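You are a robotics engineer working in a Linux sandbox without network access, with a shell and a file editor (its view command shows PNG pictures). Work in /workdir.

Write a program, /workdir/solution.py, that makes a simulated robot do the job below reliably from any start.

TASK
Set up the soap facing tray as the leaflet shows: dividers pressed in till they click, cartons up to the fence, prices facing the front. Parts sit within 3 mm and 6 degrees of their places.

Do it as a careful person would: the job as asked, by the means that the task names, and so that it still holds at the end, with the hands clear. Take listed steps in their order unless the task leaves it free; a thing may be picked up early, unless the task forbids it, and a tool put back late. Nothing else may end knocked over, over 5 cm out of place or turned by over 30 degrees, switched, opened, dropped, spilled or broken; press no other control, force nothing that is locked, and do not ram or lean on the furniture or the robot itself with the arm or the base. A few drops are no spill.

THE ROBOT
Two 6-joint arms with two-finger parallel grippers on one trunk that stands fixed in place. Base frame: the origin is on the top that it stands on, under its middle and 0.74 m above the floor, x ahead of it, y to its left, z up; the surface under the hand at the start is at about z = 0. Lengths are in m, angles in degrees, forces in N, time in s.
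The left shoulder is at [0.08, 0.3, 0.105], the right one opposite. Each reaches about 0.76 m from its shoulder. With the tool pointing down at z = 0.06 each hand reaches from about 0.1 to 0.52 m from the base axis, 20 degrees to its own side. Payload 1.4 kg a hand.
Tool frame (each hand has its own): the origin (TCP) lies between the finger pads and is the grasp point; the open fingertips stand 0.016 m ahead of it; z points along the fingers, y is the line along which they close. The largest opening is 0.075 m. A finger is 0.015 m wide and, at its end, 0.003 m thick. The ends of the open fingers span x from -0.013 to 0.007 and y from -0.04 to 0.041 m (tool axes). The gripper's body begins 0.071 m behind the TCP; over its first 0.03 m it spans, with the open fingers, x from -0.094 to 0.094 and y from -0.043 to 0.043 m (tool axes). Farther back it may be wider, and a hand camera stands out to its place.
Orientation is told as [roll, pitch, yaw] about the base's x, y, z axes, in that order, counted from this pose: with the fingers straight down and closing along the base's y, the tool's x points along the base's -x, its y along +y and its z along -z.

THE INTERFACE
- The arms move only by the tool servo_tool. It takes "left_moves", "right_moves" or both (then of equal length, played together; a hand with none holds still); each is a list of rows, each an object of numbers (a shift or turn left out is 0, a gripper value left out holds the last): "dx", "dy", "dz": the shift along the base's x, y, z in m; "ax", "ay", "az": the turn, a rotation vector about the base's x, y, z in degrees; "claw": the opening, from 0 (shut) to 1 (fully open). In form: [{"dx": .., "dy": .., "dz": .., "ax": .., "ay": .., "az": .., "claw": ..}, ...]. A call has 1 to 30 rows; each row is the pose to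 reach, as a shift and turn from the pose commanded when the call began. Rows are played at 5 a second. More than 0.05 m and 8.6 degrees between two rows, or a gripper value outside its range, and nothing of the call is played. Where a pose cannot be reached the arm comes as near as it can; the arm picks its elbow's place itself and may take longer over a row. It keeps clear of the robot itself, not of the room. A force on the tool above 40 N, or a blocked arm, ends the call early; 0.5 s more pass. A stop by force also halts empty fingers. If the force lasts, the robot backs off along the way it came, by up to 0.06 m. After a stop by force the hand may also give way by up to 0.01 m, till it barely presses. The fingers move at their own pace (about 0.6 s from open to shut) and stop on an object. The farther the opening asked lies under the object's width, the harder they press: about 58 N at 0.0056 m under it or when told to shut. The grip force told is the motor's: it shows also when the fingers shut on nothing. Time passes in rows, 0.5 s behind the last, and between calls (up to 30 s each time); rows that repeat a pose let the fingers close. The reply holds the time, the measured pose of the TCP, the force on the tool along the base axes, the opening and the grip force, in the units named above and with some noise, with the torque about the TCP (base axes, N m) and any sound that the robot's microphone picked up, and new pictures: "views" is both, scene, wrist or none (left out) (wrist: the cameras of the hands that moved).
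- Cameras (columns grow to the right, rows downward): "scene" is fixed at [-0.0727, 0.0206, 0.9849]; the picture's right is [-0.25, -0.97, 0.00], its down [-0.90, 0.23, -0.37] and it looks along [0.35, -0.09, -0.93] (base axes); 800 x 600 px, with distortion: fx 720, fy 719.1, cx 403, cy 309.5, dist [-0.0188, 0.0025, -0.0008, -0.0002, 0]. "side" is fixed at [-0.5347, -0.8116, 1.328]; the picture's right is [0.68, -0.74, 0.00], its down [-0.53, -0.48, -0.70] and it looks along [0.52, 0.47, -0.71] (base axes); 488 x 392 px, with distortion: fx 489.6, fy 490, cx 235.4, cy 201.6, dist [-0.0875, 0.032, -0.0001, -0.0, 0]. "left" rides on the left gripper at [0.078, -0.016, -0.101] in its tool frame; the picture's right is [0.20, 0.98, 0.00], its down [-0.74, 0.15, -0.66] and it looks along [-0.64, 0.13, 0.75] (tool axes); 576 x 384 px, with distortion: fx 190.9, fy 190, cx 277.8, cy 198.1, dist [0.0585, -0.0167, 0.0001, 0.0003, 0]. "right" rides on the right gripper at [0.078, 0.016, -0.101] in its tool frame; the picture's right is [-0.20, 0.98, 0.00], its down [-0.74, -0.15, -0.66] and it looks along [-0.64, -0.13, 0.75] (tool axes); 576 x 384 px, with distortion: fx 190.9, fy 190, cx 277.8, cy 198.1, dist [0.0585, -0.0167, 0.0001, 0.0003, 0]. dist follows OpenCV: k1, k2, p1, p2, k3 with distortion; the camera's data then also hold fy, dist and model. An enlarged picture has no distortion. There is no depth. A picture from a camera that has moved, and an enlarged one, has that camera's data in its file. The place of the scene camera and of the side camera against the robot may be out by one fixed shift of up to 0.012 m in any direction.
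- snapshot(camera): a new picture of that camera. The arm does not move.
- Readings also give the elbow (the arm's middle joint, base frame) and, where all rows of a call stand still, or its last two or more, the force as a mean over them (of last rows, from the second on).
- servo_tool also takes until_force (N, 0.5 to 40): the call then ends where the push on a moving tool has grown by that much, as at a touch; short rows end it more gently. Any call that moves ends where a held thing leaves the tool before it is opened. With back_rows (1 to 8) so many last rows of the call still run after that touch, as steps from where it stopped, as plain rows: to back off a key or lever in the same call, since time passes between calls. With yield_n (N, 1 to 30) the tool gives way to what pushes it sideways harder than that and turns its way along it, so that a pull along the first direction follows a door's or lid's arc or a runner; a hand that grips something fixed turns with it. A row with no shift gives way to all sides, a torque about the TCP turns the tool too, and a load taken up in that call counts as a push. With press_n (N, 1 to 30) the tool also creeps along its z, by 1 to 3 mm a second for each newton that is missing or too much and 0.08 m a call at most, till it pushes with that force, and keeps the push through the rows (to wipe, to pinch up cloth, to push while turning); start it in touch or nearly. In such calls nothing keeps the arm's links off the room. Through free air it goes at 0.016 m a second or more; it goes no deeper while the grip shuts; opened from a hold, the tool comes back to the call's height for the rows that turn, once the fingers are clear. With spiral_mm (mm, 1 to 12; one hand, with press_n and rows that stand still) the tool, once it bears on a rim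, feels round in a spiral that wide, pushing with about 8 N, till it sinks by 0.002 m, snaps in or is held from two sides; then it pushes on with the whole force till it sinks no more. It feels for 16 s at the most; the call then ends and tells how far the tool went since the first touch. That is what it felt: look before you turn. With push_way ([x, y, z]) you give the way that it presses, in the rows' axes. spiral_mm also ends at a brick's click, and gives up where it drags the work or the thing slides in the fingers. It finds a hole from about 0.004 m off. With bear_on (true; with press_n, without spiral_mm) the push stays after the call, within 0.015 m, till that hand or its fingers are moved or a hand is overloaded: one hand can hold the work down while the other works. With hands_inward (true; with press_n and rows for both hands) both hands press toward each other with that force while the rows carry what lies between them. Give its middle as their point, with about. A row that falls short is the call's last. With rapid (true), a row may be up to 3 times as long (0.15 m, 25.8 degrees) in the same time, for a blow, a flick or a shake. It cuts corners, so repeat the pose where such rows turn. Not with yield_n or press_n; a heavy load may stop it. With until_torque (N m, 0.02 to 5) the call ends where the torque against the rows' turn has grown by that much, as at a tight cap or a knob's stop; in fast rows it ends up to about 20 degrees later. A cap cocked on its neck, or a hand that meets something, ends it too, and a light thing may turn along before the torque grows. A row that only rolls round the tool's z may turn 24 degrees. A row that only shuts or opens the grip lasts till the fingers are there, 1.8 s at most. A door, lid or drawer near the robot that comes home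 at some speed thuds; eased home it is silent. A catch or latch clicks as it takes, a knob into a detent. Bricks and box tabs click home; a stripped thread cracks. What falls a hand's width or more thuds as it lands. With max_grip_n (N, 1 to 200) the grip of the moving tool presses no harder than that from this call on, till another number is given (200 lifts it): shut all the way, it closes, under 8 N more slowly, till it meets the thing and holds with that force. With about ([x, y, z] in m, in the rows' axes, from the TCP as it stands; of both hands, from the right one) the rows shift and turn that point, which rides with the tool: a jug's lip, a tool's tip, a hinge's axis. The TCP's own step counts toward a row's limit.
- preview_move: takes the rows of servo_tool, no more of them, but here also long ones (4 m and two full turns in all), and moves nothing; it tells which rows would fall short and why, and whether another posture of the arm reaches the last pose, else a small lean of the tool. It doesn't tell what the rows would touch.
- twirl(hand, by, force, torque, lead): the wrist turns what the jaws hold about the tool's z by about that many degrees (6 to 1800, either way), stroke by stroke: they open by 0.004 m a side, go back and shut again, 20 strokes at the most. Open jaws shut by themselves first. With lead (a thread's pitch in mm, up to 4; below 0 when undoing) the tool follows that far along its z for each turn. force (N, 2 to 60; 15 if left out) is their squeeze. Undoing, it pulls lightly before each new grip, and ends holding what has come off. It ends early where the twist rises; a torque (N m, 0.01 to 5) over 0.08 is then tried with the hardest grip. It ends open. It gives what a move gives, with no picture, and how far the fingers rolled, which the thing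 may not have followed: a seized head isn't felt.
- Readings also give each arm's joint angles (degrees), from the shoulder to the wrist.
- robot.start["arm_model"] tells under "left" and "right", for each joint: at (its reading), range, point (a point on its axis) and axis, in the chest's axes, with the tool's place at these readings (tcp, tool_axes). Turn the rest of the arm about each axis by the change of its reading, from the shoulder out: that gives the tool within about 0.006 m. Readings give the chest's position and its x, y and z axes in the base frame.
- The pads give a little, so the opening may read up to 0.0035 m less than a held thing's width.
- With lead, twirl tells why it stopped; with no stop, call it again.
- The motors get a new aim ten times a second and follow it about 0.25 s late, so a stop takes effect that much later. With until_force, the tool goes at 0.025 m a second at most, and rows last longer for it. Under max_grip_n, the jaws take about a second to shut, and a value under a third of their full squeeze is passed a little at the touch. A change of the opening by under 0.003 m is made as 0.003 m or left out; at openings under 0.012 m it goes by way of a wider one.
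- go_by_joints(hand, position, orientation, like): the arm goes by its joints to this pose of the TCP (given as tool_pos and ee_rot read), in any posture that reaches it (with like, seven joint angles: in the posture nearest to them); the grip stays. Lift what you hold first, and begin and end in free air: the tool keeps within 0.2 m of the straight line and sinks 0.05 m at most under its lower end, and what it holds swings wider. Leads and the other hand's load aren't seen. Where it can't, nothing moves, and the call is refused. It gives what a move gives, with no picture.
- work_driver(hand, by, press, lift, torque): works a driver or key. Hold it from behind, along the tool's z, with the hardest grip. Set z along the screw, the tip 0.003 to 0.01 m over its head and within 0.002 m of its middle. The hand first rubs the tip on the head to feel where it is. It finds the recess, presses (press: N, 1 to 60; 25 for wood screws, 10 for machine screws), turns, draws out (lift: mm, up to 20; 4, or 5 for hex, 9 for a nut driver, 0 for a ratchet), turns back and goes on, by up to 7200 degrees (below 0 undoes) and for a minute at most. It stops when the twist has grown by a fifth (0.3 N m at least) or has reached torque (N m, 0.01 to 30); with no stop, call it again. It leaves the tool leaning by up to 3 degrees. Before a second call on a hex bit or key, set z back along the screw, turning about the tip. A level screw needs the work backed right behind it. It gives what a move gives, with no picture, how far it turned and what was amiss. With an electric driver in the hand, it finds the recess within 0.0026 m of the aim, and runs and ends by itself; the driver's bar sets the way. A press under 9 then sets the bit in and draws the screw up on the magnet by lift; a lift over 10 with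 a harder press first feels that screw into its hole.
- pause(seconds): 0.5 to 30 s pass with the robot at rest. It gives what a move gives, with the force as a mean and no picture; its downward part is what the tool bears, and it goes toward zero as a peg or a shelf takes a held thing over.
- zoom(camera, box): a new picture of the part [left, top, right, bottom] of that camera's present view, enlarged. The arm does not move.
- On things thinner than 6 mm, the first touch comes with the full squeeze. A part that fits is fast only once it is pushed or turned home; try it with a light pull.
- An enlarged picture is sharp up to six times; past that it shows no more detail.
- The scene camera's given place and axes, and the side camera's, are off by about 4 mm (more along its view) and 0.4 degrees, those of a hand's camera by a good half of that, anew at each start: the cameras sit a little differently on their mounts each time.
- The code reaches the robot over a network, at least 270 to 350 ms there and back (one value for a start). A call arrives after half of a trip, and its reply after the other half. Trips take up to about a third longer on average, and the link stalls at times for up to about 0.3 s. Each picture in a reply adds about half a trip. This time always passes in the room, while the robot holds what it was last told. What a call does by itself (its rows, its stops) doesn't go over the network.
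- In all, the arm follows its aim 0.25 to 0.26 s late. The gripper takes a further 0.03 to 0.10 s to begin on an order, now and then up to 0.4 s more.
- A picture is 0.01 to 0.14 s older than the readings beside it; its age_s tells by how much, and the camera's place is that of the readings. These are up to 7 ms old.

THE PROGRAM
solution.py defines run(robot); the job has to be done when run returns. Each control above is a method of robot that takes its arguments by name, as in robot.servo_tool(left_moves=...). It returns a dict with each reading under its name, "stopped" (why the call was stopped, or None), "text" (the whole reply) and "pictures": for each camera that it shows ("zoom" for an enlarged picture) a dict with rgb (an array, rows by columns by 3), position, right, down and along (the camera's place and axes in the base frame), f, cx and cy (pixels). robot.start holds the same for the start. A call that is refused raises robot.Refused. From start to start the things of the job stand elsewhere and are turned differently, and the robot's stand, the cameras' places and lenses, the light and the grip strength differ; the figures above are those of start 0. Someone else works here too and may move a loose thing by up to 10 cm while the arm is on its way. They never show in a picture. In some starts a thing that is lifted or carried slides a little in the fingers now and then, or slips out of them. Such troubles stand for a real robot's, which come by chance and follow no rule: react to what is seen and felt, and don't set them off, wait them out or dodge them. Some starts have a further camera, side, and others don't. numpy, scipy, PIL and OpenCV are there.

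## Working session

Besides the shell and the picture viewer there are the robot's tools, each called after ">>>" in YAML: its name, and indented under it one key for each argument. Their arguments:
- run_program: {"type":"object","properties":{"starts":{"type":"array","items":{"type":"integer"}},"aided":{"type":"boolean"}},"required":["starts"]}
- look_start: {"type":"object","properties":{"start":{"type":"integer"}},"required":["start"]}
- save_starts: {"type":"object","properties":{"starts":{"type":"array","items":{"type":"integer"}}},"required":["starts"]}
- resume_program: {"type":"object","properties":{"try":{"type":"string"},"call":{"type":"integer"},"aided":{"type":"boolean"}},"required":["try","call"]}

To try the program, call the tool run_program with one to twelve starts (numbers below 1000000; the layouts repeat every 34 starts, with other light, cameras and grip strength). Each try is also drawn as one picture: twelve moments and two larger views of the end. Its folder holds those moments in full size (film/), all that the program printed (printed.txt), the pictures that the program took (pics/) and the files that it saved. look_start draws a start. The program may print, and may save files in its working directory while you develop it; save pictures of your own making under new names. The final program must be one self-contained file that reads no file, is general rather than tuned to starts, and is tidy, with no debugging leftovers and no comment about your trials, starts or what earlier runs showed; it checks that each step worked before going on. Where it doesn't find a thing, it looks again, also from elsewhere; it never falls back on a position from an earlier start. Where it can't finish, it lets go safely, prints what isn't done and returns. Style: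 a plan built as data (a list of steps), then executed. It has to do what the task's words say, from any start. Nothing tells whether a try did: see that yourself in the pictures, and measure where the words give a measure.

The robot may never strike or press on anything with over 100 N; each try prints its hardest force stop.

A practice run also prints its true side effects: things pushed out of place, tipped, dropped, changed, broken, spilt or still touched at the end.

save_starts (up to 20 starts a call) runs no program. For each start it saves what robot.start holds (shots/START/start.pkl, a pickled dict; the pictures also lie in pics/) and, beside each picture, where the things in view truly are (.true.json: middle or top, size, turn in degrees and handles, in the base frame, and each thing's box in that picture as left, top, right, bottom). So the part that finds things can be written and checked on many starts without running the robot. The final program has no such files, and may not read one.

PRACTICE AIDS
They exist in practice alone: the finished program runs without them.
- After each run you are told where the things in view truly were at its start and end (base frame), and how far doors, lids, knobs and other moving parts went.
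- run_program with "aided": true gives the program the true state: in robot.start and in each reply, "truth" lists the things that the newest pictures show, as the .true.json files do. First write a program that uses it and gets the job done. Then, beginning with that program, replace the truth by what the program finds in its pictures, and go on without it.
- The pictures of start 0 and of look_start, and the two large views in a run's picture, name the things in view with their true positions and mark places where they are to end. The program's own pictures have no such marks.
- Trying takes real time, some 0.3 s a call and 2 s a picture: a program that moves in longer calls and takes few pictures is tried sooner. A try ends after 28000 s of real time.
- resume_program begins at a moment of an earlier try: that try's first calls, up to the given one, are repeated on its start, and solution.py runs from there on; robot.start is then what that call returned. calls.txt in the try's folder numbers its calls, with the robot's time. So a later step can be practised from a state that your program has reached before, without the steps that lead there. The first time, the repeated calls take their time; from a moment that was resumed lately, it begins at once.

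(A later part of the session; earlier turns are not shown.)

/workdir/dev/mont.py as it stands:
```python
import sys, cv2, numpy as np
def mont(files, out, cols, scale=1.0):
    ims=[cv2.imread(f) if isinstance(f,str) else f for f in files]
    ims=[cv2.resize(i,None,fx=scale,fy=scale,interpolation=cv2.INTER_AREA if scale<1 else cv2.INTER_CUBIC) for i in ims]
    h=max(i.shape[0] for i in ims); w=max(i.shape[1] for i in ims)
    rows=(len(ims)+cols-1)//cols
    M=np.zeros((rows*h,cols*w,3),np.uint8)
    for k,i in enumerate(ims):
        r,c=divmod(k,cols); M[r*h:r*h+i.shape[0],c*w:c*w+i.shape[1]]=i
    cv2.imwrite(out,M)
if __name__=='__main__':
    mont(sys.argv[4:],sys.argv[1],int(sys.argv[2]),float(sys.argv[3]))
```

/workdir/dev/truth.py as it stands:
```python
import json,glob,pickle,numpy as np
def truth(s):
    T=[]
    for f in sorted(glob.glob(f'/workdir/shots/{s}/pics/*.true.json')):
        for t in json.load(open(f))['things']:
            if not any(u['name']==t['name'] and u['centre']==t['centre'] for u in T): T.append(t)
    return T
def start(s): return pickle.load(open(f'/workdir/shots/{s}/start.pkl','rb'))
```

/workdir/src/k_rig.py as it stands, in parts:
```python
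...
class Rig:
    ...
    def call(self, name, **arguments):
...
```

View /workdir/runs/030_start67/film.png

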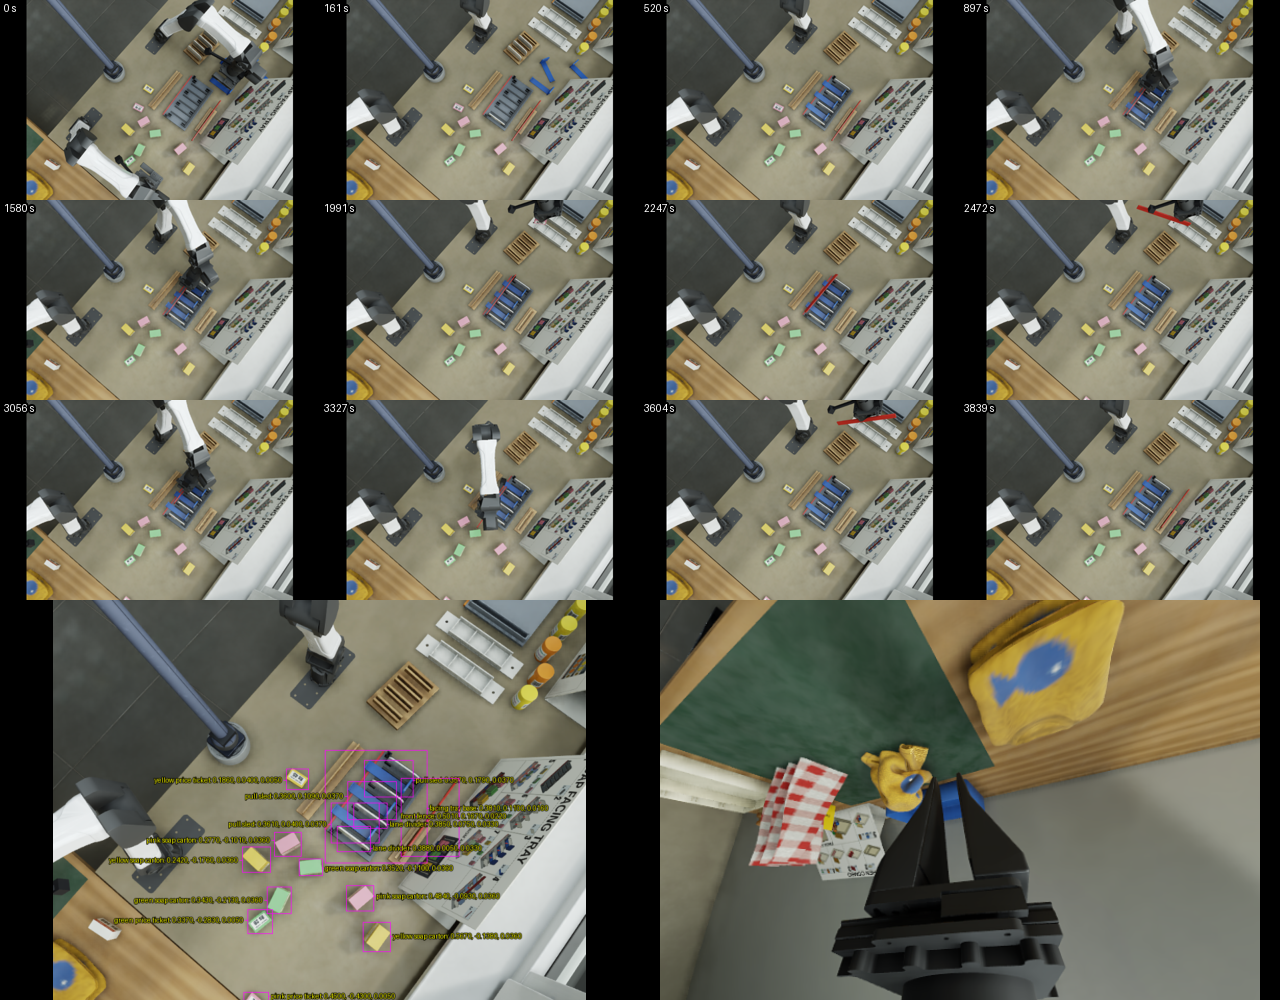

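```bash
cd /workdir && export OMP_NUM_THREADS=1 && cat > dev/t_truth.py <<'EOF'
"""python dev/t_truth.py run kinds call... : true places in the tray frame at the newest truth up to each call"""
import sys, pickle, glob, numpy as np
run, kinds = sys.argv[1], sys.argv[2].split(',')
calls = sorted(int(f.split('/')[-1][:-6]) for f in glob.glob(f'/workdir/runs/{run}/cases/*.truth'))
def load(c):
    T = pickle.load(open(f'/workdir/runs/{run}/cases/{c}.truth', 'rb'))
    return T.get('things', T) if isinstance(T, dict) else T
tray = None
for c in calls:
    T = load(c)
    tr = [t for t in T if 'base' in t['name']]
    tray = tr[0] if tr else tray
    if any(int(a.split('-')[0]) <= c <= int(a.split('-')[-1]) for a in sys.argv[3:]):
        a = np.radians(tray['yaw']); R = np.array([[np.cos(a), np.sin(a), 0], [-np.sin(a), np.cos(a), 0], [0, 0, 1]])
        print(c, '; '.join(f"{t['name'].split()[0][:3]}.{t['name'].split()[-1][:3]} {np.round(R @ (np.array(t['centre']) - [*tray['centre'][:2], 0]) * 1000, 1)} y{t['yaw'] - tray['yaw']:.0f} t{t['tilt']}" for t in T if t['name'].split()[-1] in kinds))
EOF
python dev/t_truth.py 030_start67 fence,sled 255-300 440-456; sed -n 195,282p runs/030_start67/trace.txt | grep -v trim | cut -c1-220
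```

```text
255 pul.sle [-70.8 -21.5  38. ] y1 t1; pul.sle [  0.2 -22.   37. ] y0 t0; pul.sle [ 70.3 -20.5  37. ] y0 t0; fro.fen [ 22.2 120.3  23. ] y0 t0
256 pul.sle [-70.8 -21.5  38. ] y1 t1; pul.sle [  0.2 -22.   37. ] y0 t0; pul.sle [ 70.3 -20.5  37. ] y0 t0; fro.fen [ 22.2 120.3  23. ] y0 t0
257 pul.sle [-69.8 -21.6  37. ] y1 t0; pul.sle [  0.2 -22.   37. ] y0 t0; pul.sle [ 70.3 -20.5  37. ] y0 t0; fro.fen [ 22.2 120.3  23. ] y0 t0
258 pul.sle [-69.8 -21.6  37. ] y1 t0; pul.sle [  0.2 -22.   37. ] y0 t0; pul.sle [ 70.3 -20.5  37. ] y0 t0; fro.fen [ 22.2 120.3  23. ] y0 t0
259 pul.sle [-69.8 -21.6  37. ] y1 t0; pul.sle [  0.2 -22.   37. ] y0 t0; pul.sle [ 70.3 -20.5  37. ] y0 t0; fro.fen [ 22.2 120.3  23. ] y0 t0
260 pul.sle [-69.8 -21.6  37. ] y1 t0; pul.sle [  0.2 -22.   37. ] y0 t0; pul.sle [ 70.3 -20.5  37. ] y0 t0; fro.fen [ 22.2 120.3  23. ] y0 t0
261 pul.sle [-69.8 -21.6  37. ] y1 t0; pul.sle [  0.2 -22.   37. ] y0 t0; pul.sle [ 70.3 -20.5  37. ] y0 t0; fro.fen [ 22.2 120.3  23. ] y0 t0
262 pul.sle [-69.8 -21.6  37. ] y1 t0; pul.sle [  0.2 -22.   37. ] y0 t0; pul.sle [ 70.3 -20.5  37. ] y0 t0; fro.fen [ 22.2 120.3  23. ] y0 t0
263 pul.sle [-69.8 -21.6  37. ] y1 t0; pul.sle [  0.2 -22.   37. ] y0 t0; pul.sle [ 70.3 -20.5  37. ] y0 t0; fro.fen [ 22.2 120.3  23. ] y0 t0
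264 pul.sle [-69.8 -21.6  37. ] y1 t0; pul.sle [  0.2 -22.   37. ] y0 t0; pul.sle [ 70.3 -20.5  37. ] y0 t0; fro.fen [ 22.2 120.3  23. ] y0 t0
265 pul.sle [-69.8 -21.6  37. ] y1 t0; pul.sle [  0.2 -22.   37. ] y0 t0; pul.sle [ 70.3 -20.5  37. ] y0 t0; fro.fen [ 22.2 120.3  23. ] y0 t0
266 pul.sle [-69.8 -21.6  37. ] y1 t0; pul.sle [  0.2 -22.   37. ] y0 t0; pul.sle [ 70.3 -20.5  37. ] y0 t0; fro.fen [ 22.2 120.3  23. ] y0 t0
267 pul.sle [-69.8 -21.6  37. ] y1 t0; pul.sle [  0.2 -22.   37. ] y0 t0; pul.sle [ 70.3 -20.5  37. ] y0 t0; fro.fen [ 22.2 120.3  23. ] y0 t0
268 pul.sle [-69.8 -21.6  37. ] y1 t0; pul.sle [  0.2 -22.   37. ] y0 t0; pul.sle [ 70.3 -20.5  37. ] y0 t0; fro.fen [ 22.2 120.3  23. ] y0 t0
269 pul.sle [-69.8 -21.6  37. ] y1 t0; pul.sle [  0.2 -22.   37. ] y0 t0; pul.sle [ 70.3 -20.5  37. ] y0 t0; fro.fen [ 22.2 120.3  23. ] y0 t0
270 pul.sle [-69.8 -21.6  37. ] y1 t0; pul.sle [  0.2 -22.   37. ] y0 t0; pul.sle [ 70.3 -20.5  37. ] y0 t0; fro.fen [ 22.2 120.3  23. ] y0 t0
271 pul.sle [-69.8 -21.6  37. ] y1 t0; pul.sle [  0.2 -22.   37. ] y0 t0; pul.sle [ 70.3 -20.5  37. ] y0 t0; fro.fen [ 22.2 120.3  23. ] y0 t0
272 pul.sle [-69.8 -21.6  37. ] y1 t0; pul.sle [  0.2 -22.   37. ] y0 t0; pul.sle [ 70.3 -20.5  37. ] y0 t0; fro.fen [ 22.2 120.3  23. ] y0 t0
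273 pul.sle [-69.8 -21.6  37. ] y1 t0; pul.sle [  0.2 -22.   37. ] y0 t0; pul.sle [ 70.3 -20.5  37. ] y0 t0; fro.fen [ 22.2 120.3  23. ] y0 t0
274 pul.sle [-69.8 -21.6  37. ] y1 t0; pul.sle [  0.2 -22.   37. ] y0 t0; pul.sle [ 70.3 -20.5  37. ] y0 t0; fro.fen [ 22.2 120.3  23. ] y-1 t1
275 pul.sle [-69.8 -21.6  37. ] y1 t0; pul.sle [  0.2 -22.   37. ] y0 t0; pul.sle [ 70.3 -20.5  37. ] y0 t0; fro.fen [ 22.2 119.3  49. ] y-1 t1
276 pul.sle [-69.8 -21.6  37. ] y1 t0; pul.sle [  0.2 -22.   37. ] y0 t0; pul.sle [ 70.3 -20.5  37. ] y0 t0; fro.fen [ 23.2 120.3 116. ] y-1 t4
277 pul.sle [-69.8 -21.6  37. ] y1 t0; pul.sle [  0.2 -22.   37. ] y0 t0; pul.sle [ 70.3 -20.5  37. ] y0 t0; fro.fen [ -0.7 -50.  120. ] y0 t1
278 pul.sle [-69.8 -21.6  37. ] y1 t0; pul.sle [  0.2 -22.   37. ] y0 t0; pul.sle [ 70.3 -20.5  37. ] y0 t0; fro.fen [ -0.7 -50.  120. ] y0 t1
279 pul.sle [-69.8 -21.6  37. ] y1 t0; pul.sle [  0.2 -22.   37. ] y0 t0; pul.sle [ 70.3 -20.5  37. ] y0 t0; fro.fen [  0.2 -51.   80. ] y0 t1
280 pul.sle [-69.8 -21.6  37. ] y1 t0; pul.sle [  0.2 -22.   37. ] y0 t0; pul.sle [ 70.3 -20.5  37. ] y0 t0; fro.fen [ -0.8 -51.   50. ] y0 t1
281 pul.sle [-69.8 -21.6  37. ] y1 t0; pul.sle [  0.2 -22.   37. ] y0 t0; pul.sle [ 70.3 -20.5  37. ] y0 t0; fro.fen [ -0.8 -51.   50. ] y0 t1
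282 pul.sle [-69.8 -21.6  37. ] y1 t0; pul.sle [  0.2 -22.   37. ] y0 t0; pul.sle [ 70.3 -20.5  37. ] y0 t0; fro.fen [ -0.8 -51.   50. ] y0 t1
283 pul.sle [-69.8 -21.6  37. ] y1 t0; pul.sle [  0.2 -22.   37. ] y0 t0; pul.sle [ 70.3 -20.5  37. ] y0 t0; fro.fen [ -2.7 -48.9  50. ] y0 t1
284 pul.sle [-69.8 -21.6  37. ] y1 t0; pul.sle [  0.2 -22.   37. ] y0 t0; pul.sle [ 70.3 -20.5  37. ] y0 t0; fro.fen [ -2.7 -48.9  50. ] y0 t1
285 pul.sle [-69.8 -21.6  37. ] y1 t0; pul.sle [  0.2 -22.   37. ] y0 t0; pul.sle [ 70.3 -20.5  37. ] y0 t0; fro.fen [ -2.7 -48.9  50. ] y0 t1
286 pul.sle [-69.8 -21.6  37. ] y1 t0; pul.sle [  0.2 -22.   37. ] y0 t0; pul.sle [ 70.3 -20.5  37. ] y0 t0; fro.fen [ -2.7 -47.9  50. ] y0 t1
287 pul.sle [-69.8 -21.6  37. ] y1 t0; pul.sle [  0.2 -22.   37. ] y0 t0; pul.sle [ 70.3 -20.5  37. ] y0 t0; fro.fen [ -2.7 -47.9  50. ] y0 t1
288 pul.sle [-69.8 -21.6  37. ] y1 t0; pul.sle [  0.2 -22.   37. ] y0 t0; pul.sle [ 70.3 -20.5  37. ] y0 t0; fro.fen [ -2.7 -48.9  41. ] y0 t2
289 pul.sle [-69.8 -21.6  37. ] y1 t0; pul.sle [  0.2 -22.   37. ] y0 t0; pul.sle [ 70.3 -20.5  37. ] y0 t0; fro.fen [ -5.7 -48.8  36. ] y0 t4
290 pul.sle [-69.8 -21.6  37. ] y1 t0; pul.sle [  0.2 -22.   37. ] y0 t0; pul.sle [ 70.3 -20.5  37. ] y0 t0; fro.fen [ -5.7 -49.8  38. ] y0 t4
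291 pul.sle [-69.8 -21.6  37. ] y1 t0; pul.sle [  0.2 -22.   37. ] y0 t0; pul.sle [ 70.3 -20.5  37. ] y0 t0; fro.fen [ -5.7 -49.8  34. ] y0 t5
292 pul.sle [-69.8 -21.6  37. ] y1 t0; pul.sle [  0.2 -22.   37. ] y0 t0; pul.sle [ 70.3 -20.5  37. ] y0 t0; fro.fen [ -5.7 -49.8  34. ] y0 t5
293 pul.sle [-69.8 -21.6  37. ] y1 t0; pul.sle [  0.2 -22.   37. ] y0 t0; pul.sle [ 70.3 -20.5  37. ] y0 t0; fro.fen [ -5.7 -48.8  34. ] y1 t5
294 pul.sle [-69.8 -21.6  37. ] y1 t0; pul.sle [  0.2 -22.   37. ] y0 t0; pul.sle [ 70.3 -20.5  37. ] y0 t0; fro.fen [ -5.7 -48.8  34. ] y0 t5
295 pul.sle [-69.8 -21.6  37. ] y1 t0; pul.sle [  0.2 -22.   37. ] y0 t0; pul.sle [ 70.3 -20.5  37. ] y0 t0; fro.fen [ -5.7 -48.8  34. ] y0 t5
296 pul.sle [-69.8 -21.6  37. ] y1 t0; pul.sle [  0.2 -22.   37. ] y0 t0; pul.sle [ 70.3 -20.5  37. ] y0 t0; fro.fen [ -5.7 -48.8  34. ] y0 t5
297 pul.sle [-69.8 -21.6  37. ] y1 t0; pul.sle [  0.2 -22.   37. ] y0 t0; pul.sle [ 70.3 -20.5  37. ] y0 t0; fro.fen [ -5.7 -48.8  34. ] y0 t5
298 pul.sle [-69.8 -21.6  37. ] y1 t0; pul.sle [  0.2 -22.   37. ] y0 t0; pul.sle [ 70.3 -20.5  37. ] y0 t0; fro.fen [ -5.7 -48.8  34. ] y0 t5
299 pul.sle [-69.8 -21.6  37. ] y1 t0; pul.sle [  0.2 -22.   37. ] y0 t0; pul.sle [ 70.3 -20.5  37. ] y0 t0; fro.fen [ -5.7 -48.8  34. ] y0 t5
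300 pul.sle [-69.8 -21.6  37. ] y1 t0; pul.sle [  0.2 -22.   37. ] y0 t0; pul.sle [ 70.3 -20.5  37. ] y0 t0; fro.fen [ -5.7 -48.8  34. ] y0 t5
440 pul.sle [-69.8 -21.6  37. ] y1 t0; pul.sle [  0.2 -22.   37. ] y0 t0; pul.sle [ 69.3 -20.4  37. ] y0 t0; fro.fen [ -6.7 -47.8  37. ] y0 t7
441 pul.sle [-69.8 -21.6  37. ] y1 t0; pul.sle [  0.2 -22.   37. ] y0 t0; pul.sle [ 69.3 -20.4  37. ] y0 t0; fro.fen [ -6.7 -48.8  34. ] y0 t5
442 pul.sle [-69.8 -21.6  37. ] y1 t0; pul.sle [  0.2 -22.   37. ] y0 t0; pul.sle [ 69.3 -20.4  37. ] y0 t0; fro.fen [ -6.7 -48.8  34. ] y0 t5
443 pul.sle [-69.8 -21.6  37. ] y1 t0; pul.sle [  0.2 -22.   37. ] y0 t0; pul.sle [ 69.3 -20.4  37. ] y0 t0; fro.fen [ -5.7 -49.8  34. ] y1 t6
444 pul.sle [-69.8 -21.6  37. ] y1 t0; pul.sle [  0.2 -22.   37. ] y0 t0; pul.sle [ 69.3 -20.4  37. ] y0 t0; fro.fen [ -5.7 -48.8  34. ] y1 t5
445 pul.sle [-69.8 -21.6  37. ] y1 t0; pul.sle [  0.2 -22.   37. ] y0 t0; pul.sle [ 69.3 -20.4  37. ] y0 t0; fro.fen [ -5.7 -49.8  34. ] y1 t5
446 pul.sle [-69.8 -21.6  37. ] y1 t0; pul.sle [  0.2 -22.   37. ] y0 t0; pul.sle [ 69.3 -20.4  37. ] y0 t0; fro.fen [ -5.7 -49.8  34. ] y1 t5
447 pul.sle [-69.8 -21.6  37. ] y1 t0; pul.sle [  0.2 -22.   37. ] y0 t0; pul.sle [ 69.3 -20.4  37. ] y0 t0; fro.fen [ -5.7 -49.8  34. ] y1 t5
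448 pul.sle [-69.8 -21.6  37. ] y1 t0; pul.sle [  0.2 -22.   37. ] y0 t0; pul.sle [ 69.3 -20.4  37. ] y0 t0; fro.fen [ -5.7 -49.8  34. ] y1 t5
449 pul.sle [-69.8 -21.6  37. ] y1 t0; pul.sle [  0.2 -22.   37. ] y0 t0; pul.sle [ 69.3 -20.4  37. ] y0 t0; fro.fen [ -5.7 -49.8  34. ] y1 t5
450 pul.sle [-69.8 -21.6  37. ] y1 t0; pul.sle [  0.2 -22.   37. ] y0 t0; pul.sle [ 69.3 -20.4  37. ] y0 t0; fro.fen [ -5.7 -48.8  34. ] y0 t5
451 pul.sle [-69.8 -21.6  37. ] y1 t0; pul.sle [  0.2 -22.   37. ] y0 t0; pul.sle [ 69.3 -20.4  37. ] y0 t0; fro.fen [ -5.7 -48.8  34. ] y0 t5
452 pul.sle [-69.8 -21.6  37. ] y1 t0; pul.sle [  0.2 -22.   37. ] y0 t0; pul.sle [ 69.3 -20.4  37. ] y0 t0; fro.fen [ -5.7 -48.8  34. ] y0 t5
453 pul.sle [-69.8 -21.6  37. ] y1 t0; pul.sle [  0.2 -22.   37. ] y0 t0; pul.sle [ 69.3 -20.4  37. ] y0 t0; fro.fen [ -5.7 -48.8  34. ] y0 t5
454 pul.sle [-69.8 -21.6  37. ] y1 t0; pul.sle [  0.2 -22.   37. ] y0 t0; pul.sle [ 69.3 -20.4  37. ] y0 t0; fro.fen [ -5.7 -48.8  34. ] y0 t5
455 pul.sle [-69.8 -21.6  37. ] y1 t0; pul.sle [  0.2 -22.   37. ] y0 t0; pul.sle [ 69.3 -20.4  37. ] y0 t0; fro.fen [ -5.7 -48.8  34. ] y0 t5
456 pul.sle [-69.8 -21.6  37. ] y1 t0; pul.sle [  0.2 -22.   37. ] y0 t0; pul.sle [ 69.3 -20.4  37. ] y0 t0; fro.fen [ -5.7 -48.8  34. ] y0 t5
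[215]    slip? 0.87 [0.89] [-0.2  0.1  0.1 -0.1 -0.3 -0.1]
[215] look l OK div:0.95/165 div:0.95/92 sle:0.95/48 fen:1.00/194 tra:0.88/749 sle:0.87/188 hand [-0.8 -0.9  0.2  0.2 -0.1 -0.2] grip [ 0.8  0.1 -0.1  0.4 -0.4  0.1]  true [ -0.9 -21.   49. ] tilt 1 est-true [ 0.9  0.3 -
[218]    slip? 0.85 [0.88] [-0.1  0.1  0.  -0.  -0.5 -0. ]
[218] look l OK div:0.94/92 div:0.96/165 sle:0.97/47 fen:1.00/195 tra:0.87/743 sle:0.85/162 hand [-0.3  0.3 -0.4 -0.   0.1  0.2] grip [ 0.4  0.  -0.3  0.4 -0.2  0.2]  true [  0.2 -19.   47. ] tilt 1 est-true [ 0.4 -0.4 -
[222] dropped 0 0.29 [ 0.3  0.1  0.8  9.4 27.1  3.1] [-2.3  0.9  1.8]
[223] slid [  0.1   0.1   1.3 -26.6  10.6   3.1] [  0.1   0.1   1.3 -26.6  10.6   3.1]
[225] RESULT sled False [-0.   0.1  0.   0.   0.   0. ]
[230]    seated tray 0.85 0.2 [-0.2 -0.  -0.4] 
[230]    seated sled 0.88 0.2 [-0.7  0.3  5. ]  true [  0. -22.  37.] tilt 0 est-true [-0.4  0.4  0. ]
[230]    seated sled 0.68 0.2 [0.1 0.3 6.9]  true [ 70.1 -21.1  37. ] tilt 0 est-true [-0.2  0.   0. ]
[230] lean 0.89 [ 0.1  0.   0.  -0.   0.8 -0.1] 0.2
[230] ===== ('sled', (-70, -21, 37)) 1 510
[230] route 0.9 sled [0.562 0.464 0.027] [('left', [[0.0, 1.0, 0.0], [0.34, 0.0, -0.94], [-0.0, 0.05, 0.02]])] last  
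[232] look l OK sle:0.91/277 hand [ 0.4 -0.3  0.1 -0.1 -0.1 -0. ] part [-0.   0.1  0.   0.   0.   0. ]  true [-342.2  206.3   27. ] tilt 0 est-true [-1.7 -0.7  0. ]
[234] look l OK sle:0.90/274 hand [ 0.7 -1.3 -0.6 -0.1  0.  -0.1] part [-0.4  0.5  0.1  0.  -0.  -0.2]  true [-342.2  206.3   27. ] tilt 0 est-true [-2.2 -1.   0.1]
[238] at grasp [ 0.4  0.3  1.1 -6.3  0.2  2.3]
[239] closed 0.0041 0.0049999999999999975
[245]    slip? 0.94 [0.94] [-0.5 -0.   0.4  0.3 -0.3  0.2]
[245] look l OK div:0.98/47 sle:0.84/47 div:0.98/78 fen:0.99/85 tra:0.84/525 sle:0.94/337 hand [ 0.1  0.5  0.5  0.1 -0.4  0.1] grip [ 0.8  0.1 -1.   0.7 -0.4  0.1]  true [-74.  -20.8 131. ] tilt 1 est-true [ 1.3 -0.1 -0.
[247] descent (0, 0.011) [-0.4  0.4 -1.8  2.1  3.1  1.2] [-0.8  0.   1.4]
[248]    slip? 0.89 [0.94] [-0.2  0.   0.2 -0.1 -0.2 -0.1]
[248] look l OK div:0.91/182 div:0.92/97 sle:0.92/56 div:0.89/29 tra:0.85/642 sle:0.89/159 hand [-1.2 -0.6 -0.   0.1 -0.2 -0.2] grip [ 0.7 -0.1 -1.2  0.6 -0.4  0.2]  true [-71.  -21.9  47. ] tilt 1 est-true [ 1.  -0.5 -0
[250]    slip? 0.92 [0.95] [-0.2  0.1  0.2  0.1 -0.4  0. ]
[250] look l OK div:0.91/181 div:0.94/94 sle:0.96/55 div:0.70/32 tra:0.85/617 sle:0.92/154 hand [-0.5 -0.3 -0.3  0.  -0.  -0. ] grip [ 0.5 -0.  -1.3  0.6 -0.2  0.3]  true [-70.9 -19.9  46. ] tilt 1 est-true [ 1.2 -0.1 -0
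[255] dropped 0 0.2 [-0.7 -0.4 -0.5 -0.3 16.4 -2. ] [-2.7 -0.8  1.4]
[256] slid [  0.5  -0.5  -0.1 -16.4  -1.4  -1.9] [  0.5  -0.5  -0.1 -16.4  -1.4  -1.9]
[258] RESULT sled False [ 0.  -0.5  0.   0.   0.   0. ]
[263]    seated tray 0.84 0.2 [ 0.   0.  -0.4] 
[263]    seated sled 0.88 0.2 [-0.  -0.2 -0.8]  true [  0. -22.  37.] tilt 0 est-true [-0.1  0.4  0. ]
[263]    seated sled 0.76 0.2 [ 0.1 -0.3 -4.5]  true [ 70.1 -21.1  37. ] tilt 0 est-true [0.1 0.  0. ]
[263]    seated sled 0.92 0.2 [-0.2  0.5 10.7]  true [-70. -21.  37.] tilt 0 est-true [-0.5 -0.7 -0. ]
[263] lean 0.88 [ 0.2  0.1 -0.  -0.  -1.  -0.3] 0.8
[263] ===== ('fence', (0, -49.4, 27.5)) 1 559
[263] route 0.7 fence [0.493 0.093 0.023] [('left', [[0.0, 1.0, 0.0], [0.34, 0.0, -0.94], [-0.0, 0.0, 0.02]])] last  
[266] look l OK tra:0.85/408 sta:0.90/221 div:0.98/26 div:0.98/30 fen:0.89/144 hand [ 0.5  0.9 -0.6 -0.   0.1  0.2] part [-0.4 -0.  -0.  -0.   0.1 -0.2]  true [ 23.3 120.1  23. ] tilt 0 est-true [-0.3  0.2 -0.5]
[268] look l OK tra:0.95/364 sta:0.78/268 div:0.96/14 sle:0.95/20 fen:0.91/169 hand [-0.5  0.2  0.6  0.1 -0.1 -0. ] part [ 0.   0.5 -0.1  0.   0.8  0.1]  true [ 23.3 120.1  23. ] tilt 0 est-true [-0.8  0.2 -0.7]
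[273] at grasp [-0.7  1.   1.   6.8 -1.  -0.6]
[274] closed 0.0031 0.004
[278]    slip? 0.92 [0.92] [-0.1  0.2 -0.8  0.2  0.6  0.1]
[278] look l OK sle:0.95/142 div:0.93/83 div:0.95/59 sle:0.85/130 tra:0.72/459 fen:0.92/133 hand [-0.  -0.3  0.2  0.2 -0.2 -0. ] grip [ 0.1 -0.   0.2  0.5  0.4  0.2]  true [ -1.2 -50.  120. ] tilt 1 est-true [1.6 0.2 0.1
[280] descent (0, 0.024) [-0.2  0.1 -1.4  2.1  4.8  0.7] [-0.9 -0.9  2.1]
[281]    slip? 0.95 [0.95] [ 0.3 -0.2  1.  -0.2 -1.2 -0.2]
[281] look l OK sle:0.88/128 div:0.98/130 div:1.00/66 sle:0.81/272 tra:0.84/468 fen:0.95/133 hand [-1.5 -0.6  0.2  0.1 -0.1 -0.4] grip [-0.1  0.2 -0.2  0.4 -0.2  0.1]  true [ -1.2 -51.   50. ] tilt 1 est-true [1.8 0.4 0.
[282] along 0.83 0.86 [ 2.2 -0.9  0.   0.   0.2 -0.2] 0.79 [-0.2  0.  -0.   0.   0.  -0.9]
[284]    slip? 0.94 [0.95] [ 0.2 -0.   0.6 -0.2 -0.8 -0.1]
[284] look l OK sle:0.90/134 div:0.95/125 div:1.00/62 sle:0.83/281 tra:0.85/463 fen:0.94/132 hand [ 0.1  0.1  0.1 -0.  -0.1  0.1] grip [-0.1  0.2 -0.2  0.5 -0.1  0.1]  true [ -3.1 -48.9  50. ] tilt 1 est-true [3.8 0.2 0.
[285] along 0.85 0.85 [-0.2 -0.9  0.   0.   0.   3.2] 0.87 [-0.2  0.1 -0.   0.   0.  -1.1]
[288] dropped 0 0.27 [ 0.6  0.3 12.8 21.8 20.  -1.1] [-2.9  0.5  2.2]
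[291] down [ 0.2  2.6  5.4 18.1 -2.9  0.8] [-5.2  2.2  5.8]
[295] RESULT fence False [0. 0. 0. 0. 0. 0.]
[300]    seated tray 0.82 0.2 [0.  0.  0.7] 
[300]    seated fence 0.86 0.2 [-0.4 -2.1  7.8]  true [ -6.2 -48.8  34. ] tilt 5 est-true [ 8.2 -1.2 -6.5]
[300]    seated sled 0.9 0.2 [-0.   0.1 -1.8]  true [  0. -22.  37.] tilt 0 est-true [-0.2  0.4  0. ]
[300]    seated sled 0.69 0.2 [-0.2  0.4  5.2]  true [ 70.1 -21.1  37. ] tilt 0 est-true [-0.3 -0.1  0. ]
[300]    seated sled 0.88 0.2 [ 0.2 -0.3 -6.9]  true [-70.  -20.9  37. ] tilt 0 est-true [-0.2 -0.5 -0. ]
[300] ===== ('pink ticket', (-70, -49.4, 40)) 1 613
[300] route 2.6 pink ticket [ 0.198 -0.063  0.005] [('right', [[-1.0, -0.0, -0.0], [0.0, 0.98, 0.17], [0.0, -0.01, 0.0]]), ('left', [[0.0, 1.0, 0.0], [0.34, 0.0, -0.94], [-0.0, 0.0, 0.02]])] last  
```

```bash
cd /workdir && cat src/b_models.py; cat src/f_world.py | sed -n 88,200p
```

```text
# ---------------------------------------------------------------- the kit (mm)

# Each paint's tone against the table's: on a level face, and on an upright one.
PAINTS = {
    "table": ((0, 0, 0), (0, 0, 0)), "unknown": ((0, 0, 0), (0, 0, 0)), "finger": ((-1.3, -0.05, -0.2), (-1.3, -0.05, -0.2)),
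    "plate": ((-0.01, -0.11, -0.26), (-0.6, -0.07, -0.17)), "black": ((-0.32, -0.1, -0.25), (-1.35, -0.09, -0.25)),
    "wood": ((-0.02, 0.1, 0.13), (-0.75, 0.22, 0.43)), "red": ((-0.06, 0.54, 0.15), (-1.0, 0.86, 0.5)),
    "blue": ((-0.12, -0.45, -0.79), (-0.77, -0.43, -0.91)), "white": ((0.41, -0.04, -0.15), (-0.05, 0.0, -0.04)),
    "pink": ((0.31, 0.13, -0.13), (-0.23, 0.31, 0.03)), "green": ((0.18, -0.27, -0.06), (-0.35, -0.26, 0.16)),
    "sheet": ((0, -0.06, -0.2), (0, -0.06, -0.2)),
    "yellow": ((0.25, 0.01, 0.22), (-0.32, 0.12, 0.76)), "label": ((0.41, -0.05, -0.16), (0.0, 0.0, -0.04))}
PAINT_NUMBER = {name: k for k, name in enumerate(PAINTS)}
PAINT_TONE = np.array(list(PAINTS.values()))

LANES = {"pink": -70, "green": 0, "yellow": 70}
SOCKETS = (-105, -35, 35, 105)
FENCE_Y = -49.4
SIDES = (-1, 1)


def rounded(half, z0, z1, r):
    """The outline of a plate with round upper corners."""
    arc = np.linspace(0, np.pi / 2, 5)
    return [(s * (half - r + r * np.cos(t)), z1 - r + r * np.sin(t)) for s in SIDES for t in arc] + [(-half, z0), (half, z0)]


def cheek(middle, side, top):
    """The section of one wall of a slot, with its lead-in."""
    return [(middle + side * a, z) for a, z in ((2.4, 10), (2.4, top - 1.9), (3.85, top), (6.4, top), (6.4, 10))]


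def tray_shape():
    solids = [box(-124.6, 124.6, -61.7, 67.1, 0, 10, "plate"), box(-122.9, 122.9, -67.2, -61.7, 2.2, 9.6, "red"),
              box(-111.85, 111.85, 51.05, 60.3, 10, 24.1, "black")]
    solids += [box(x + s * 13.9, x + s * 20.65, -43.4, 51.05, 10, 14.05, "black") for x in LANES.values() for s in SIDES]
    for x in SOCKETS:
        solids += [prism(cheek(x, s, 24.1), 1, *span, "black") for s in SIDES for span in ((32.75, 51.05), (-43.9, -27.4))]
        solids.append(box(x - 6.4, x + 6.4, -46.4, -44.2, 10, 22.05, "black"))
    for s in SIDES:
        solids += [prism(cheek(FENCE_Y, t, 31.9), 0, s * 112.45, s * 120.55, "black") for t in SIDES]
        end_wall = [(s * x, z) for x, z in ((120.55, 10), (120.55, 29.4), (122, 31.9), (124.6, 31.9), (124.6, 10))]
        solids.append(prism(end_wall, 1, FENCE_Y - 6.4, FENCE_Y + 6.4, "black"))
        solids.append(box(s * 112.45, s * 120.55, FENCE_Y - 2.4, FENCE_Y + 2.4, 10, 15, "black"))
    return Shape(solids)


def ticket_shape(paint):
    legs = [prism([(s * y, z) for y, z in ((2.3, 0), (5.2, 0), (5.2, -14.7), (3.5, -14.7), (2.3, -12.5))], 0, -24.1, 24.1, paint)
            for s in SIDES]
    return Shape([box(-24.1, 24.1, -5.2, 5.2, 0, 14.85, paint), box(-20.25, 20.25, -5.4, -5.2, -10.2, 9, "label")] + legs)


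def carton_shape(paint):
    """A box with a white band and a wave on its broad faces, and a bar code low on its narrow ones."""
    def band(z0, z1, ink):
        return box(-24.9, 24.9, -15.05, 15.05, z0, z1, ink, ink != "unknown")

    return Shape([box(-25, 25, -15, 15, -36, 36, paint), band(-9.1, 14.6, "label"), band(-20.7, -18.1, "label"), band(-18.1, -13.1, "unknown"),
                  box(-25.05, 25.05, -12.25, 12.25, -15.5, -13.3, "label"), box(-25.05, 25.05, -14, 14, -34.5, -15.5, "unknown", False)])


def leaflet_shape():
    """The leaning sheet on its foot, with the coloured blocks of its lowest drawings."""
    def patch(x0, x1, h0, h1, paint, proud):
        return prism([(h * 0.44 + d, h * 0.9) for h in (h0, h1) for d in (-proud, 2)], 0, x0, x1, paint)

    solids = [prism([(0, 0), (130, 266), (210, 0)], 0, -218, 218, "unknown"), patch(47, 166, 56, 73, "black", 0.5)]
    for k, paint in enumerate(("red", "green", "yellow")):
        solids.append(patch(62 + 33 * k, 84 + 33 * k, 22, 52, paint, 0.5))
        solids.append(patch(-142 + 30 * k, -120 + 30 * k, 50 - 8 * k, 72 - 8 * k, paint, 0.5))
    return Shape(solids)


RACK_SLOTS = (-60, -20, 20, 60)
SHEETS = [Shape([prism([(0, 0), (130, 266), (131, 266), (1, 0)], 0, -218, 218, paint)]) for paint in ("white", "sheet", "plate")]
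SHAPES = {
    "tray": tray_shape(), "leaflet": leaflet_shape(),
    "rack": Shape([box(-80, 80, -55, 55, 0, 10, "wood")]
                  + [box(x + s * 3, x + s * 9.5, -43, 43, 10, 24, "wood") for x in RACK_SLOTS for s in SIDES]),
    "stand": Shape([box(-70, 70, -20, 20, 0, 10, "wood")] + [box(-58, 58, s * 3.1, s * 9.8, 10, 18, "wood") for s in SIDES]),
    "rail": Shape([box(-114.6, 114.6, -19.9, 19.9, 0, 10, "wood"), box(-110, 110, -2.2, 2.2, 10, 29.6, "wood")]),
    "divider": Shape([prism(rounded(45.7, -23, 23, 14), 0, -2, 2, "white")]),
    "fence": Shape([box(-119.5, 119.5, -2, 2, -12.1, 12.1, "red")]),
    "sled": Shape([box(-13, 13, -56.9, 57.3, -27, -24.3, "blue"), box(-13, 13, -56.9, -54.3, -24.3, -16.5, "blue"),
                   box(-13, 13, 52.4, 57.3, -24.3, -18.8, "blue"), prism(rounded(20.7, -18.8, 26.8, 7), 1, 52.4, 57.3, "blue")]),
    **{f"{paint} ticket": ticket_shape(paint) for paint in LANES},
    **{f"{paint} carton": carton_shape(paint) for paint in LANES}}


def finger_solids(side, opening, bulk):
    """Three slabs, from the tip up. With bulk 1 they enclose the finger, with 0 they follow its outline."""
    levels = ((16, 5.5, -6, 0, 2.85, 3), (-8, 6.3, -24.7 - 5 * bulk, 0.05, 6.2, 7.5),
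              (-32, 8, -45.7 - 8 * bulk, 2.3, 14, 17), (-50, 8, -73 - 22 * bulk, 3, 21.6, 32))
    rings = [[(x, side * (opening / 2 / MM + y), z) for x, outer in ((front, 1), (back, 0.8 + 0.2 * bulk))
              for y in (inner, inner + outer * ((thick if bulk else thin) - inner))]
             for z, front, back, inner, thin, thick in levels]
    return [Solid(rings[k] + rings[k + 1], "finger") for k in range(3)]


def body_solids(camera_y, opening):
    """The gripper's body, its wrist, and the camera on its stalk."""
    wide = max(50, opening / 2 / MM + 33)
    ring = [(-46 + 44 * np.cos(t), 44 * np.sin(t)) for t in np.arange(8) * np.pi / 4]
    stalk = [(x, y + s * 11, z + t * 13) for x, y, z in ((-20, 0, -128), (70, camera_y, -113)) for s in SIDES for t in SIDES]
    return [box(-95, 7, -wide, wide, -90, -52, "unknown", False), prism(ring, 2, -215, -90, "unknown"),
            box(62, 95, camera_y - 17, camera_y + 17, -124, -88, "unknown"), Solid(stalk, "unknown")]


@lru_cache(maxsize=None)
def hand_shape(sign, opening_mm):
    opening = opening_mm * MM
    return Shape([s for side in SIDES for s in finger_solids(side, opening, 1)] + body_solids(-16 * sign, opening))
    return share


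class World:
    """The things on the table, as the cameras show them."""

    def __init__(self):
        self.things, self.groups, self.suspects = [], {group[0]: group for group in GROUPS}, set()
        self.fast, self.unseen, self.forgotten, self.backdrop = [], [], [], {}

    def named(self, name):
        return [t for t in self.things if t.name == name]

    def riders(self, holder):
        """The parts that stand in a tray, rack or stand."""
        def stands_in(part):
            local = apply(inv(holder.pose), part.place)
            return (np.abs(local[:2]) < holder.shape.hi[:2]).all() and local[2] < 0.056

        return [t for t in self.things if holder.name in self.groups and t.name not in (*self.groups, "leaflet") and stands_in(t)]

    def seated(self):
        return [t for tray in self.named("tray") for t in self.riders(tray)]

    def is_fast(self, thing):
        """Whether this is a divider in a socket that has clicked."""
        return thing.kind == "divider" and any(norm((tray.pose @ seat)[:3, 3] - thing.place) < 0.01 for tray in self.named("tray") for seat in self.fast)

    def forget(self, thing):
        """Gives up the place of a thing. A holder will be looked for with what stood in it."""
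        lost = [thing] + self.riders(thing)
        if thing.name in self.groups:
            self.groups[thing.name] = *self.groups[thing.name][:3], [(t.name, inv(thing.pose) @ t.pose) for t in lost]
        self.things, self.forgotten = [t for t in self.things if t not in lost], self.forgotten + lost

    def review(self, camera, view, blockers, held):
        """Checks each thing against a view, and forgets those that are gone.

        What is on the tray, and what seems to have moved, is looked at closely."""
        seated = [t for t in self.seated() if t not in held and not self.is_fast(t)]
        close = {*self.suspects, *seated, *(self.named("tray") if seated else ())}
        self.unseen = []
        for thing in sorted(self.things, key=lambda t: t.name not in self.groups):
            if thing not in self.things or thing in held or thing.name == "leaflet" or self.is_fast(thing):
                continue
            if thing in close or not self.is_steady(view, thing, blockers):
                thing.doubt = max(0.4 * MM if thing in seated else 1.6 * MM, thing.astray * 2 * MM)
                if not self.is_there(camera, thing, blockers):
                    trace('FORGET', thing.name)  #DBG
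                    self.forget(thing)
                    self.unseen += [thing] * (thing in seated and not thing.astray)
        self.suspects = set()

    def is_there(self, camera, thing, blockers, bare=0.42):
        """Fits a thing, with what stands in it, near its known place.

        The farther off it is found, the better its edges have to fit; and much better if its paint does not show."""
        group = {t: t.pose for t in [thing] + self.riders(thing)}
        around = [t for t in self.things if t is not thing] + blockers
        bare = 0.65 if thing.kind != "sled" and not thing.astray and thing in self.seated() else bare
        for doubt in (1, 3):
            share = self.inspect(camera, list(group), blockers, doubt)
            least = 0.2 if thing.name in self.groups else np.interp(paint_share(camera, around, thing), (0.6, 0.8), (bare, 0.2))
            trace('   inspect' if thing in self.suspects or doubt > 1 else '   seated', thing.name, share and round(share, 2), round(least, 2), np.round(gap(group[thing], thing.pose)[[0, 1, 5]] * 1000, 1), seat_error(self, thing))  #DBG
            if share is not None and share > max(least, min(0.57, 0.2 + 40 * norm(thing.place - group[thing][:3, 3]))):
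                return True
            for t, pose in group.items():
                t.pose = pose
            if share is None:
                return True
        return False

    def is_steady(self, view, thing, blockers):
        """Whether a view shows the thing at its place, or at least nothing against that."""
        fit = Fit([view], self.things + blockers, [thing], [flat_freedom([thing], 0.0015, 0.015)], pitch=2.5)
        fit.undo()
        trace('   review', thing.name, round(fit.share(thing), 2), fit.count.get(thing, 0), np.round(fit.freedoms[0].change[:2] * 1000, 1)) if not fit.share(thing) > 0.5 else 0  #DBG
        return fit.count.get(thing, 0) < 25 or (fit.share(thing) > 0.45 and norm(fit.freedoms[0].change[:2]) < 0.003)

    def is_complete(self):
        return all(self.named(name) for name in (*self.groups, "leaflet")) and all(paint in self.backdrop and not self.missing(paint) for paint in LOOSE)

    def inspect(self, camera, things, blockers, doubt=1.0):
        """Fits things that move as one to an enlarged picture; gives the share of their edges that it shows, or None if they are hidden."""
        view, first = camera.close_up(corners_of(things)), things[0]
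        around = [t for t in self.things if t not in things] + blockers
        fit = Fit([view], around + things, things, [flat_freedom(things, 0.003 * doubt, TURN_DOUBT.get(first.kind, 0.1))], round(8 * doubt))
        if first.kind == "ticket" and first.pose[2, 1] < -0.7:
            first.pose = max((first.pose, first.pose @ HALF_TURNS[2]), key=lambda pose: print_vote(view, around, Thing(first.name, pose)))
        return fit.share(*things) if sum(fit.count.values()) >= 30 else None

    def find_leaflet(self, survey, blockers):
        """Finds the leaflet, which faces the robot, by its coloured drawings and then by its outline, in light or in shade."""
        shape, stack = joined(("leaflet", UPRIGHT)), survey.evidence(1.0)
        shape.middle = np.array([0.106, 0.016, 0.033])
        found = [survey.match(shape, "green", [UPRIGHT], seed, stack, np.arange(-93, -86, 3) * DEG, 0.02)
                 for seed in survey.seeds("green", 0.0005, 14)]
        pose, agree = max(found, key=lambda f: f[1], default=(None, 0))
        if agree > 0.3:
            sheets = [Thing("sheet", pose, sheet) for sheet in SHEETS]
            scores = [Fit([survey.view], self.things + blockers + [t], [t], [flat_freedom([t], 0.008, 0.04)], 8).score for t in sheets]
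            trace('leaflet', round(agree, 2), np.round(scores))  #DBG
            self.things.append(Thing("leaflet", sheets[np.argmax(scores)].pose))
            survey.claim(self.things[-1])

    def find_group(self, camera, survey, blockers, name, paint, area, members):
        shape, stack, found = joined(*members), survey.evidence(1.0), []
        for seed in survey.seeds(paint, area, 6):
            pose, agree = survey.match(shape, paint, [UPRIGHT], seed, stack, np.arange(-np.pi, 0, 6 * DEG))
            for flip in ((0, np.pi) if name == "tray" else (0,)) if agree > 0.15 else ():
                things = [Thing(n, pose @ turn(Z, flip) @ T) for n, T in members]
                fit = Fit([survey.view], self.things + things + blockers, things, [flat_freedom(things, 0.005, 0.04)], 8)
                found.append((agree + 0.7 * max(fit.share(t) for t in things[:2]), len(found), agree, things))
```

```bash
cd /workdir && export OMP_NUM_THREADS=1; ls runs/030_start67/pics | sed -n 1,200p | grep -E "^(28[0-9]|29[0-9]|300)" | head -20; cat dev/lib.py; for d in runs/02[4-8]* runs/030*; do awk -v d=$d '/===== /{f=($0~/fence/)} f&&/ down /{print d, $0}' $d/trace.txt; done | cut -c6-110
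```

```text
import glob,sys,time,pickle,json
sys.path.insert(0,'/workdir/dev')
SCORES=[]
def trace(*a):
    if len(sys.argv)==2: print(*a)
for _f in sorted(glob.glob('/workdir/src/*.py')): exec(compile(open(_f).read(),_f,'exec'))
from mont import mont
from truth import truth,start
def overlay(view,things,chosen=None,scale=1,gamma=1.0,im=None,col=(0,255,0)):
    if im is None:
        im=(255*(view.rgb[...,::-1]/255.)**gamma).astype(np.uint8)
        im=cv2.resize(im,None,fx=scale,fy=scale,interpolation=cv2.INTER_CUBIC)
    e=Edges(view,things,chosen or things,pitch=2)
    for u in e.uv:
        x,y=np.rint((u+.5)*scale-.5).astype(int); im[y:y+1+(scale>1),x:x+1+(scale>1)]=col
    return im
def true_things(T):
    out=[]
    for t in T:
        n=t['name']; c=t['centre']; P=shift(*c)@turn(Z,t['yaw']*DEG)
        if 'base' in n: out.append(Thing('tray',shift(c[0],c[1],0)@turn(Z,t['yaw']*DEG)))
        elif 'ticket' in n: out.append(Thing(n.split()[0]+' ticket',P@turn(X,-t['tilt']*DEG)))
        elif 'carton' in n: out.append(Thing(n.split()[0]+' carton',P))
        else: out.append(Thing(n.split()[-1],P))
    return out
def logcall(*a): pass
def loglook(*a): pass
def save_case(*a): pass
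def offline(run,call,kind='states',robot=None):
    g={}; src=open('/workdir/dev/head.py').read(); exec(src[src.index('_ARMKEYS='):src.index('def seat_error')],globals()); globals().update(_pk=pickle,_N=[0],_OFF=[1])
    return load_state(robot,run,call,kind)
np.set_printoptions(linewidth=200,suppress=True,precision=2)
def seat_error(*a): return ''
import os
def picture_of(run,call):
    d=f'/workdir/runs/{run}'; calls=[int(l.split()[0]) for l in open(d+'/texts.txt') if l.split()[1] in('zoom','snapshot')]
    files=sorted((f for f in glob.glob(d+'/pics/*.json') if not os.path.basename(f).startswith('000')),key=lambda f:int(os.path.basename(f).split('_')[0]))
    f=files[calls.index(call)]; P=json.load(open(f)); P['rgb']=cv2.imread(f[:-4]+'png')[...,::-1].copy(); return P
024_start13 [418] down [-0.9 -0.1 -0.7  0.9  2.4 -2.6] [-2.3  2.2  2. ]
024_start21 [353] down [-0.4 -0.7  0.8  2.4 -0.8  4.9] [-3.3 -3.2  2. ]
025_start13 [336] down [ -0.6  -4.1   4.3 -11.1  25.1  -6.9] [-4.8  3.   3. ]
025_start13 [357] down [ 0.  -0.4  0.9 -3.5 -3.3  1. ] [-1.8  1.5  2.6]
025_start24 [317] down [-1.5 -0.2  3.5  4.7  8.2 -4.3] [-2.5  3.   3.1]
026_start30 [298] down [-0.5 -1.2 -0.3 -5.7  1.3 -7.3] [-2.5  1.5  2.6]
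026_start6 [282] down [-0.4 -0.8 -0.4 -0.2  2.7 -7.8] [-2.6  2.3  2.5]
027_start41 [421] down [-0.2  0.3 -0.6  0.8  6.8 -1. ] [-4.5 -1.5  0.7]
027_start45 [286] down [ 0.4  1.1 -0.4 -1.   2.  -2.7] [-2.5  1.6  3.3]
027_start53 [487] down [ 0.1 -0.1  0.9 24.2 19.3 -3.9] [-1.7 -0.1  0.7]
027_start61 [364] down [-1.2 -0.6  0.  -2.2 10.7 -4.1] [-1.8  0.8  2.5]
028_start44 [377] down [-0.9 -3.6  2.7 25.  53.6 -1.4] [-1.2  1.5  2.9]
028_start46 [340] down [ 0.7 -0.2  1.3 33.6 11.2  0.2] [-2.9  2.1  1.2]
028_start48 [452] down [-1.1 -0.1 -0.6  0.   4.  -1.8] [-2.8  2.6  2.4]
028_start49 [336] down [ 1.1 -0.8 -0.1 -7.6 -8.9 -1.4] [-2.1 -2.2  1.2]
028_start50 [345] down [-0.1  0.1  0.8 -0.   1.1  1.5] [-4.1 -2.3  1.8]
028_start50 [388] down [ 1.4  0.9  7.7  7.8 -6.7  7.4] [-3.2  2.2  6.2]
028_start50 [409] down [ 1.2 -1.9  7.4 -7.3  7.3  2.4] [-4.5  3.   4.9]
028_start50 [434] down [  0.2  -3.    7.3 -11.2  -2.   -0.4] [-3.   1.3  4.7]
028_start50 [455] down [-0.2  1.8  6.6 -1.3 -0.8  1.6] [-2.7  1.8  5.8]
028_start50 [478] down [-0.5 -1.   2.   5.5 50.8 -0. ] [-2.1  1.5  2.5]
028_start50 [519] down [-0.1  2.4  1.9 23.8 48.4  2.2] [-2.4  0.8  4.8]
028_start51 [446] down [-0.2  0.1  1.7  7.3  5.4  0.1] [-1.9 -0.9  4.1]
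028_start52 [320] down [ 0.2 -0.3 -0.9  4.2 -7.9 -0.5] [-1.6  2.1  2.7]
028_start54 [405] down [-0.7  0.4 -1.2 -1.9  1.5  2.4] [-1.1 -0.7  2.1]
030_start35 [367] down [ 1.2 -1.1  0.2 25.3 50.8  4.6] [-1.7  0.9  2.1]
030_start46 [320] down [  0.6  -1.3   1.  -20.2  52.   -1.1] [-3.7 -2.3  2.3]
030_start50 [389] down [ 0.1  0.3  0.7  0.6  3.8 -0.9] [-2.9  0.9  5. ]
030_start56 [363] down [ 0.1  0.4  1.1 -3.6 -4.8 -1.3] [-2.7  1.5  2.9]
030_start57 [461] down [ 1.4  0.6  2.9 25.8 32.6  0.4] [-2.8  3.5  2.6]
030_start59 [309] down [  0.3  -2.5  -0.8 -10.9  -2.6   1.7] [-1.9 -0.9  2.2]
030_start60 [347] down [0.7 0.7 1.4 7.8 1.  0.1] [-4.6  4.8  0.5]
030_start62 [300] down [-0.4 -0.7  0.2 -0.9 -2.7 -3. ] [-1.4  1.1  0.8]
030_start63 [345] down [  1.1   0.1   1.5 -25.1  46.5   3.2] [-4.4 -3.9  1. ]
030_start65 [313] down [ -0.6  -0.6   3.  -31.3  42.9   2.9] [-4.1 -4.   2. ]
030_start66 [311] down [ 0.5 -1.8 -0.5  2.5  4.3 -5.2] [-4.1  1.5  0.1]
030_start67 [291] down [ 0.2  2.6  5.4 18.1 -2.9  0.8] [-5.2  2.2  5.8]
030_start67 [1413] down [ 0.1  4.9  0.5 44.8 48.9  3.5] [-5.3  1.9  2.6]
030_start67 [1439] down [ 2.5  2.6  8.5 14.1 -7.3  7.6] [-3.9  1.5  5.3]
030_start67 [1464] down [ 2.  -1.2  8.2 -0.4  6.   6.3] [-0.7  1.8  7.8]
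030_start67 [1484] down [-0.4  0.3 -0.9  0.2  3.5  3.4] [-3.7  1.2  0.7]
030_start67 [1755] down [ 2.5  2.6 12.4 19.  -3.1 11.5] [-3.6 -0.8  9.8]
030_start67 [1924] down [-0.1 -1.5 -1.7  2.7 10.3 -0.3] [-5.5  0.9 -0.4]
030_start67 [2404] down [-0.6 -0.  -1.6  1.2  7.1 -0.9] [-7.4  2.  -1. ]
```

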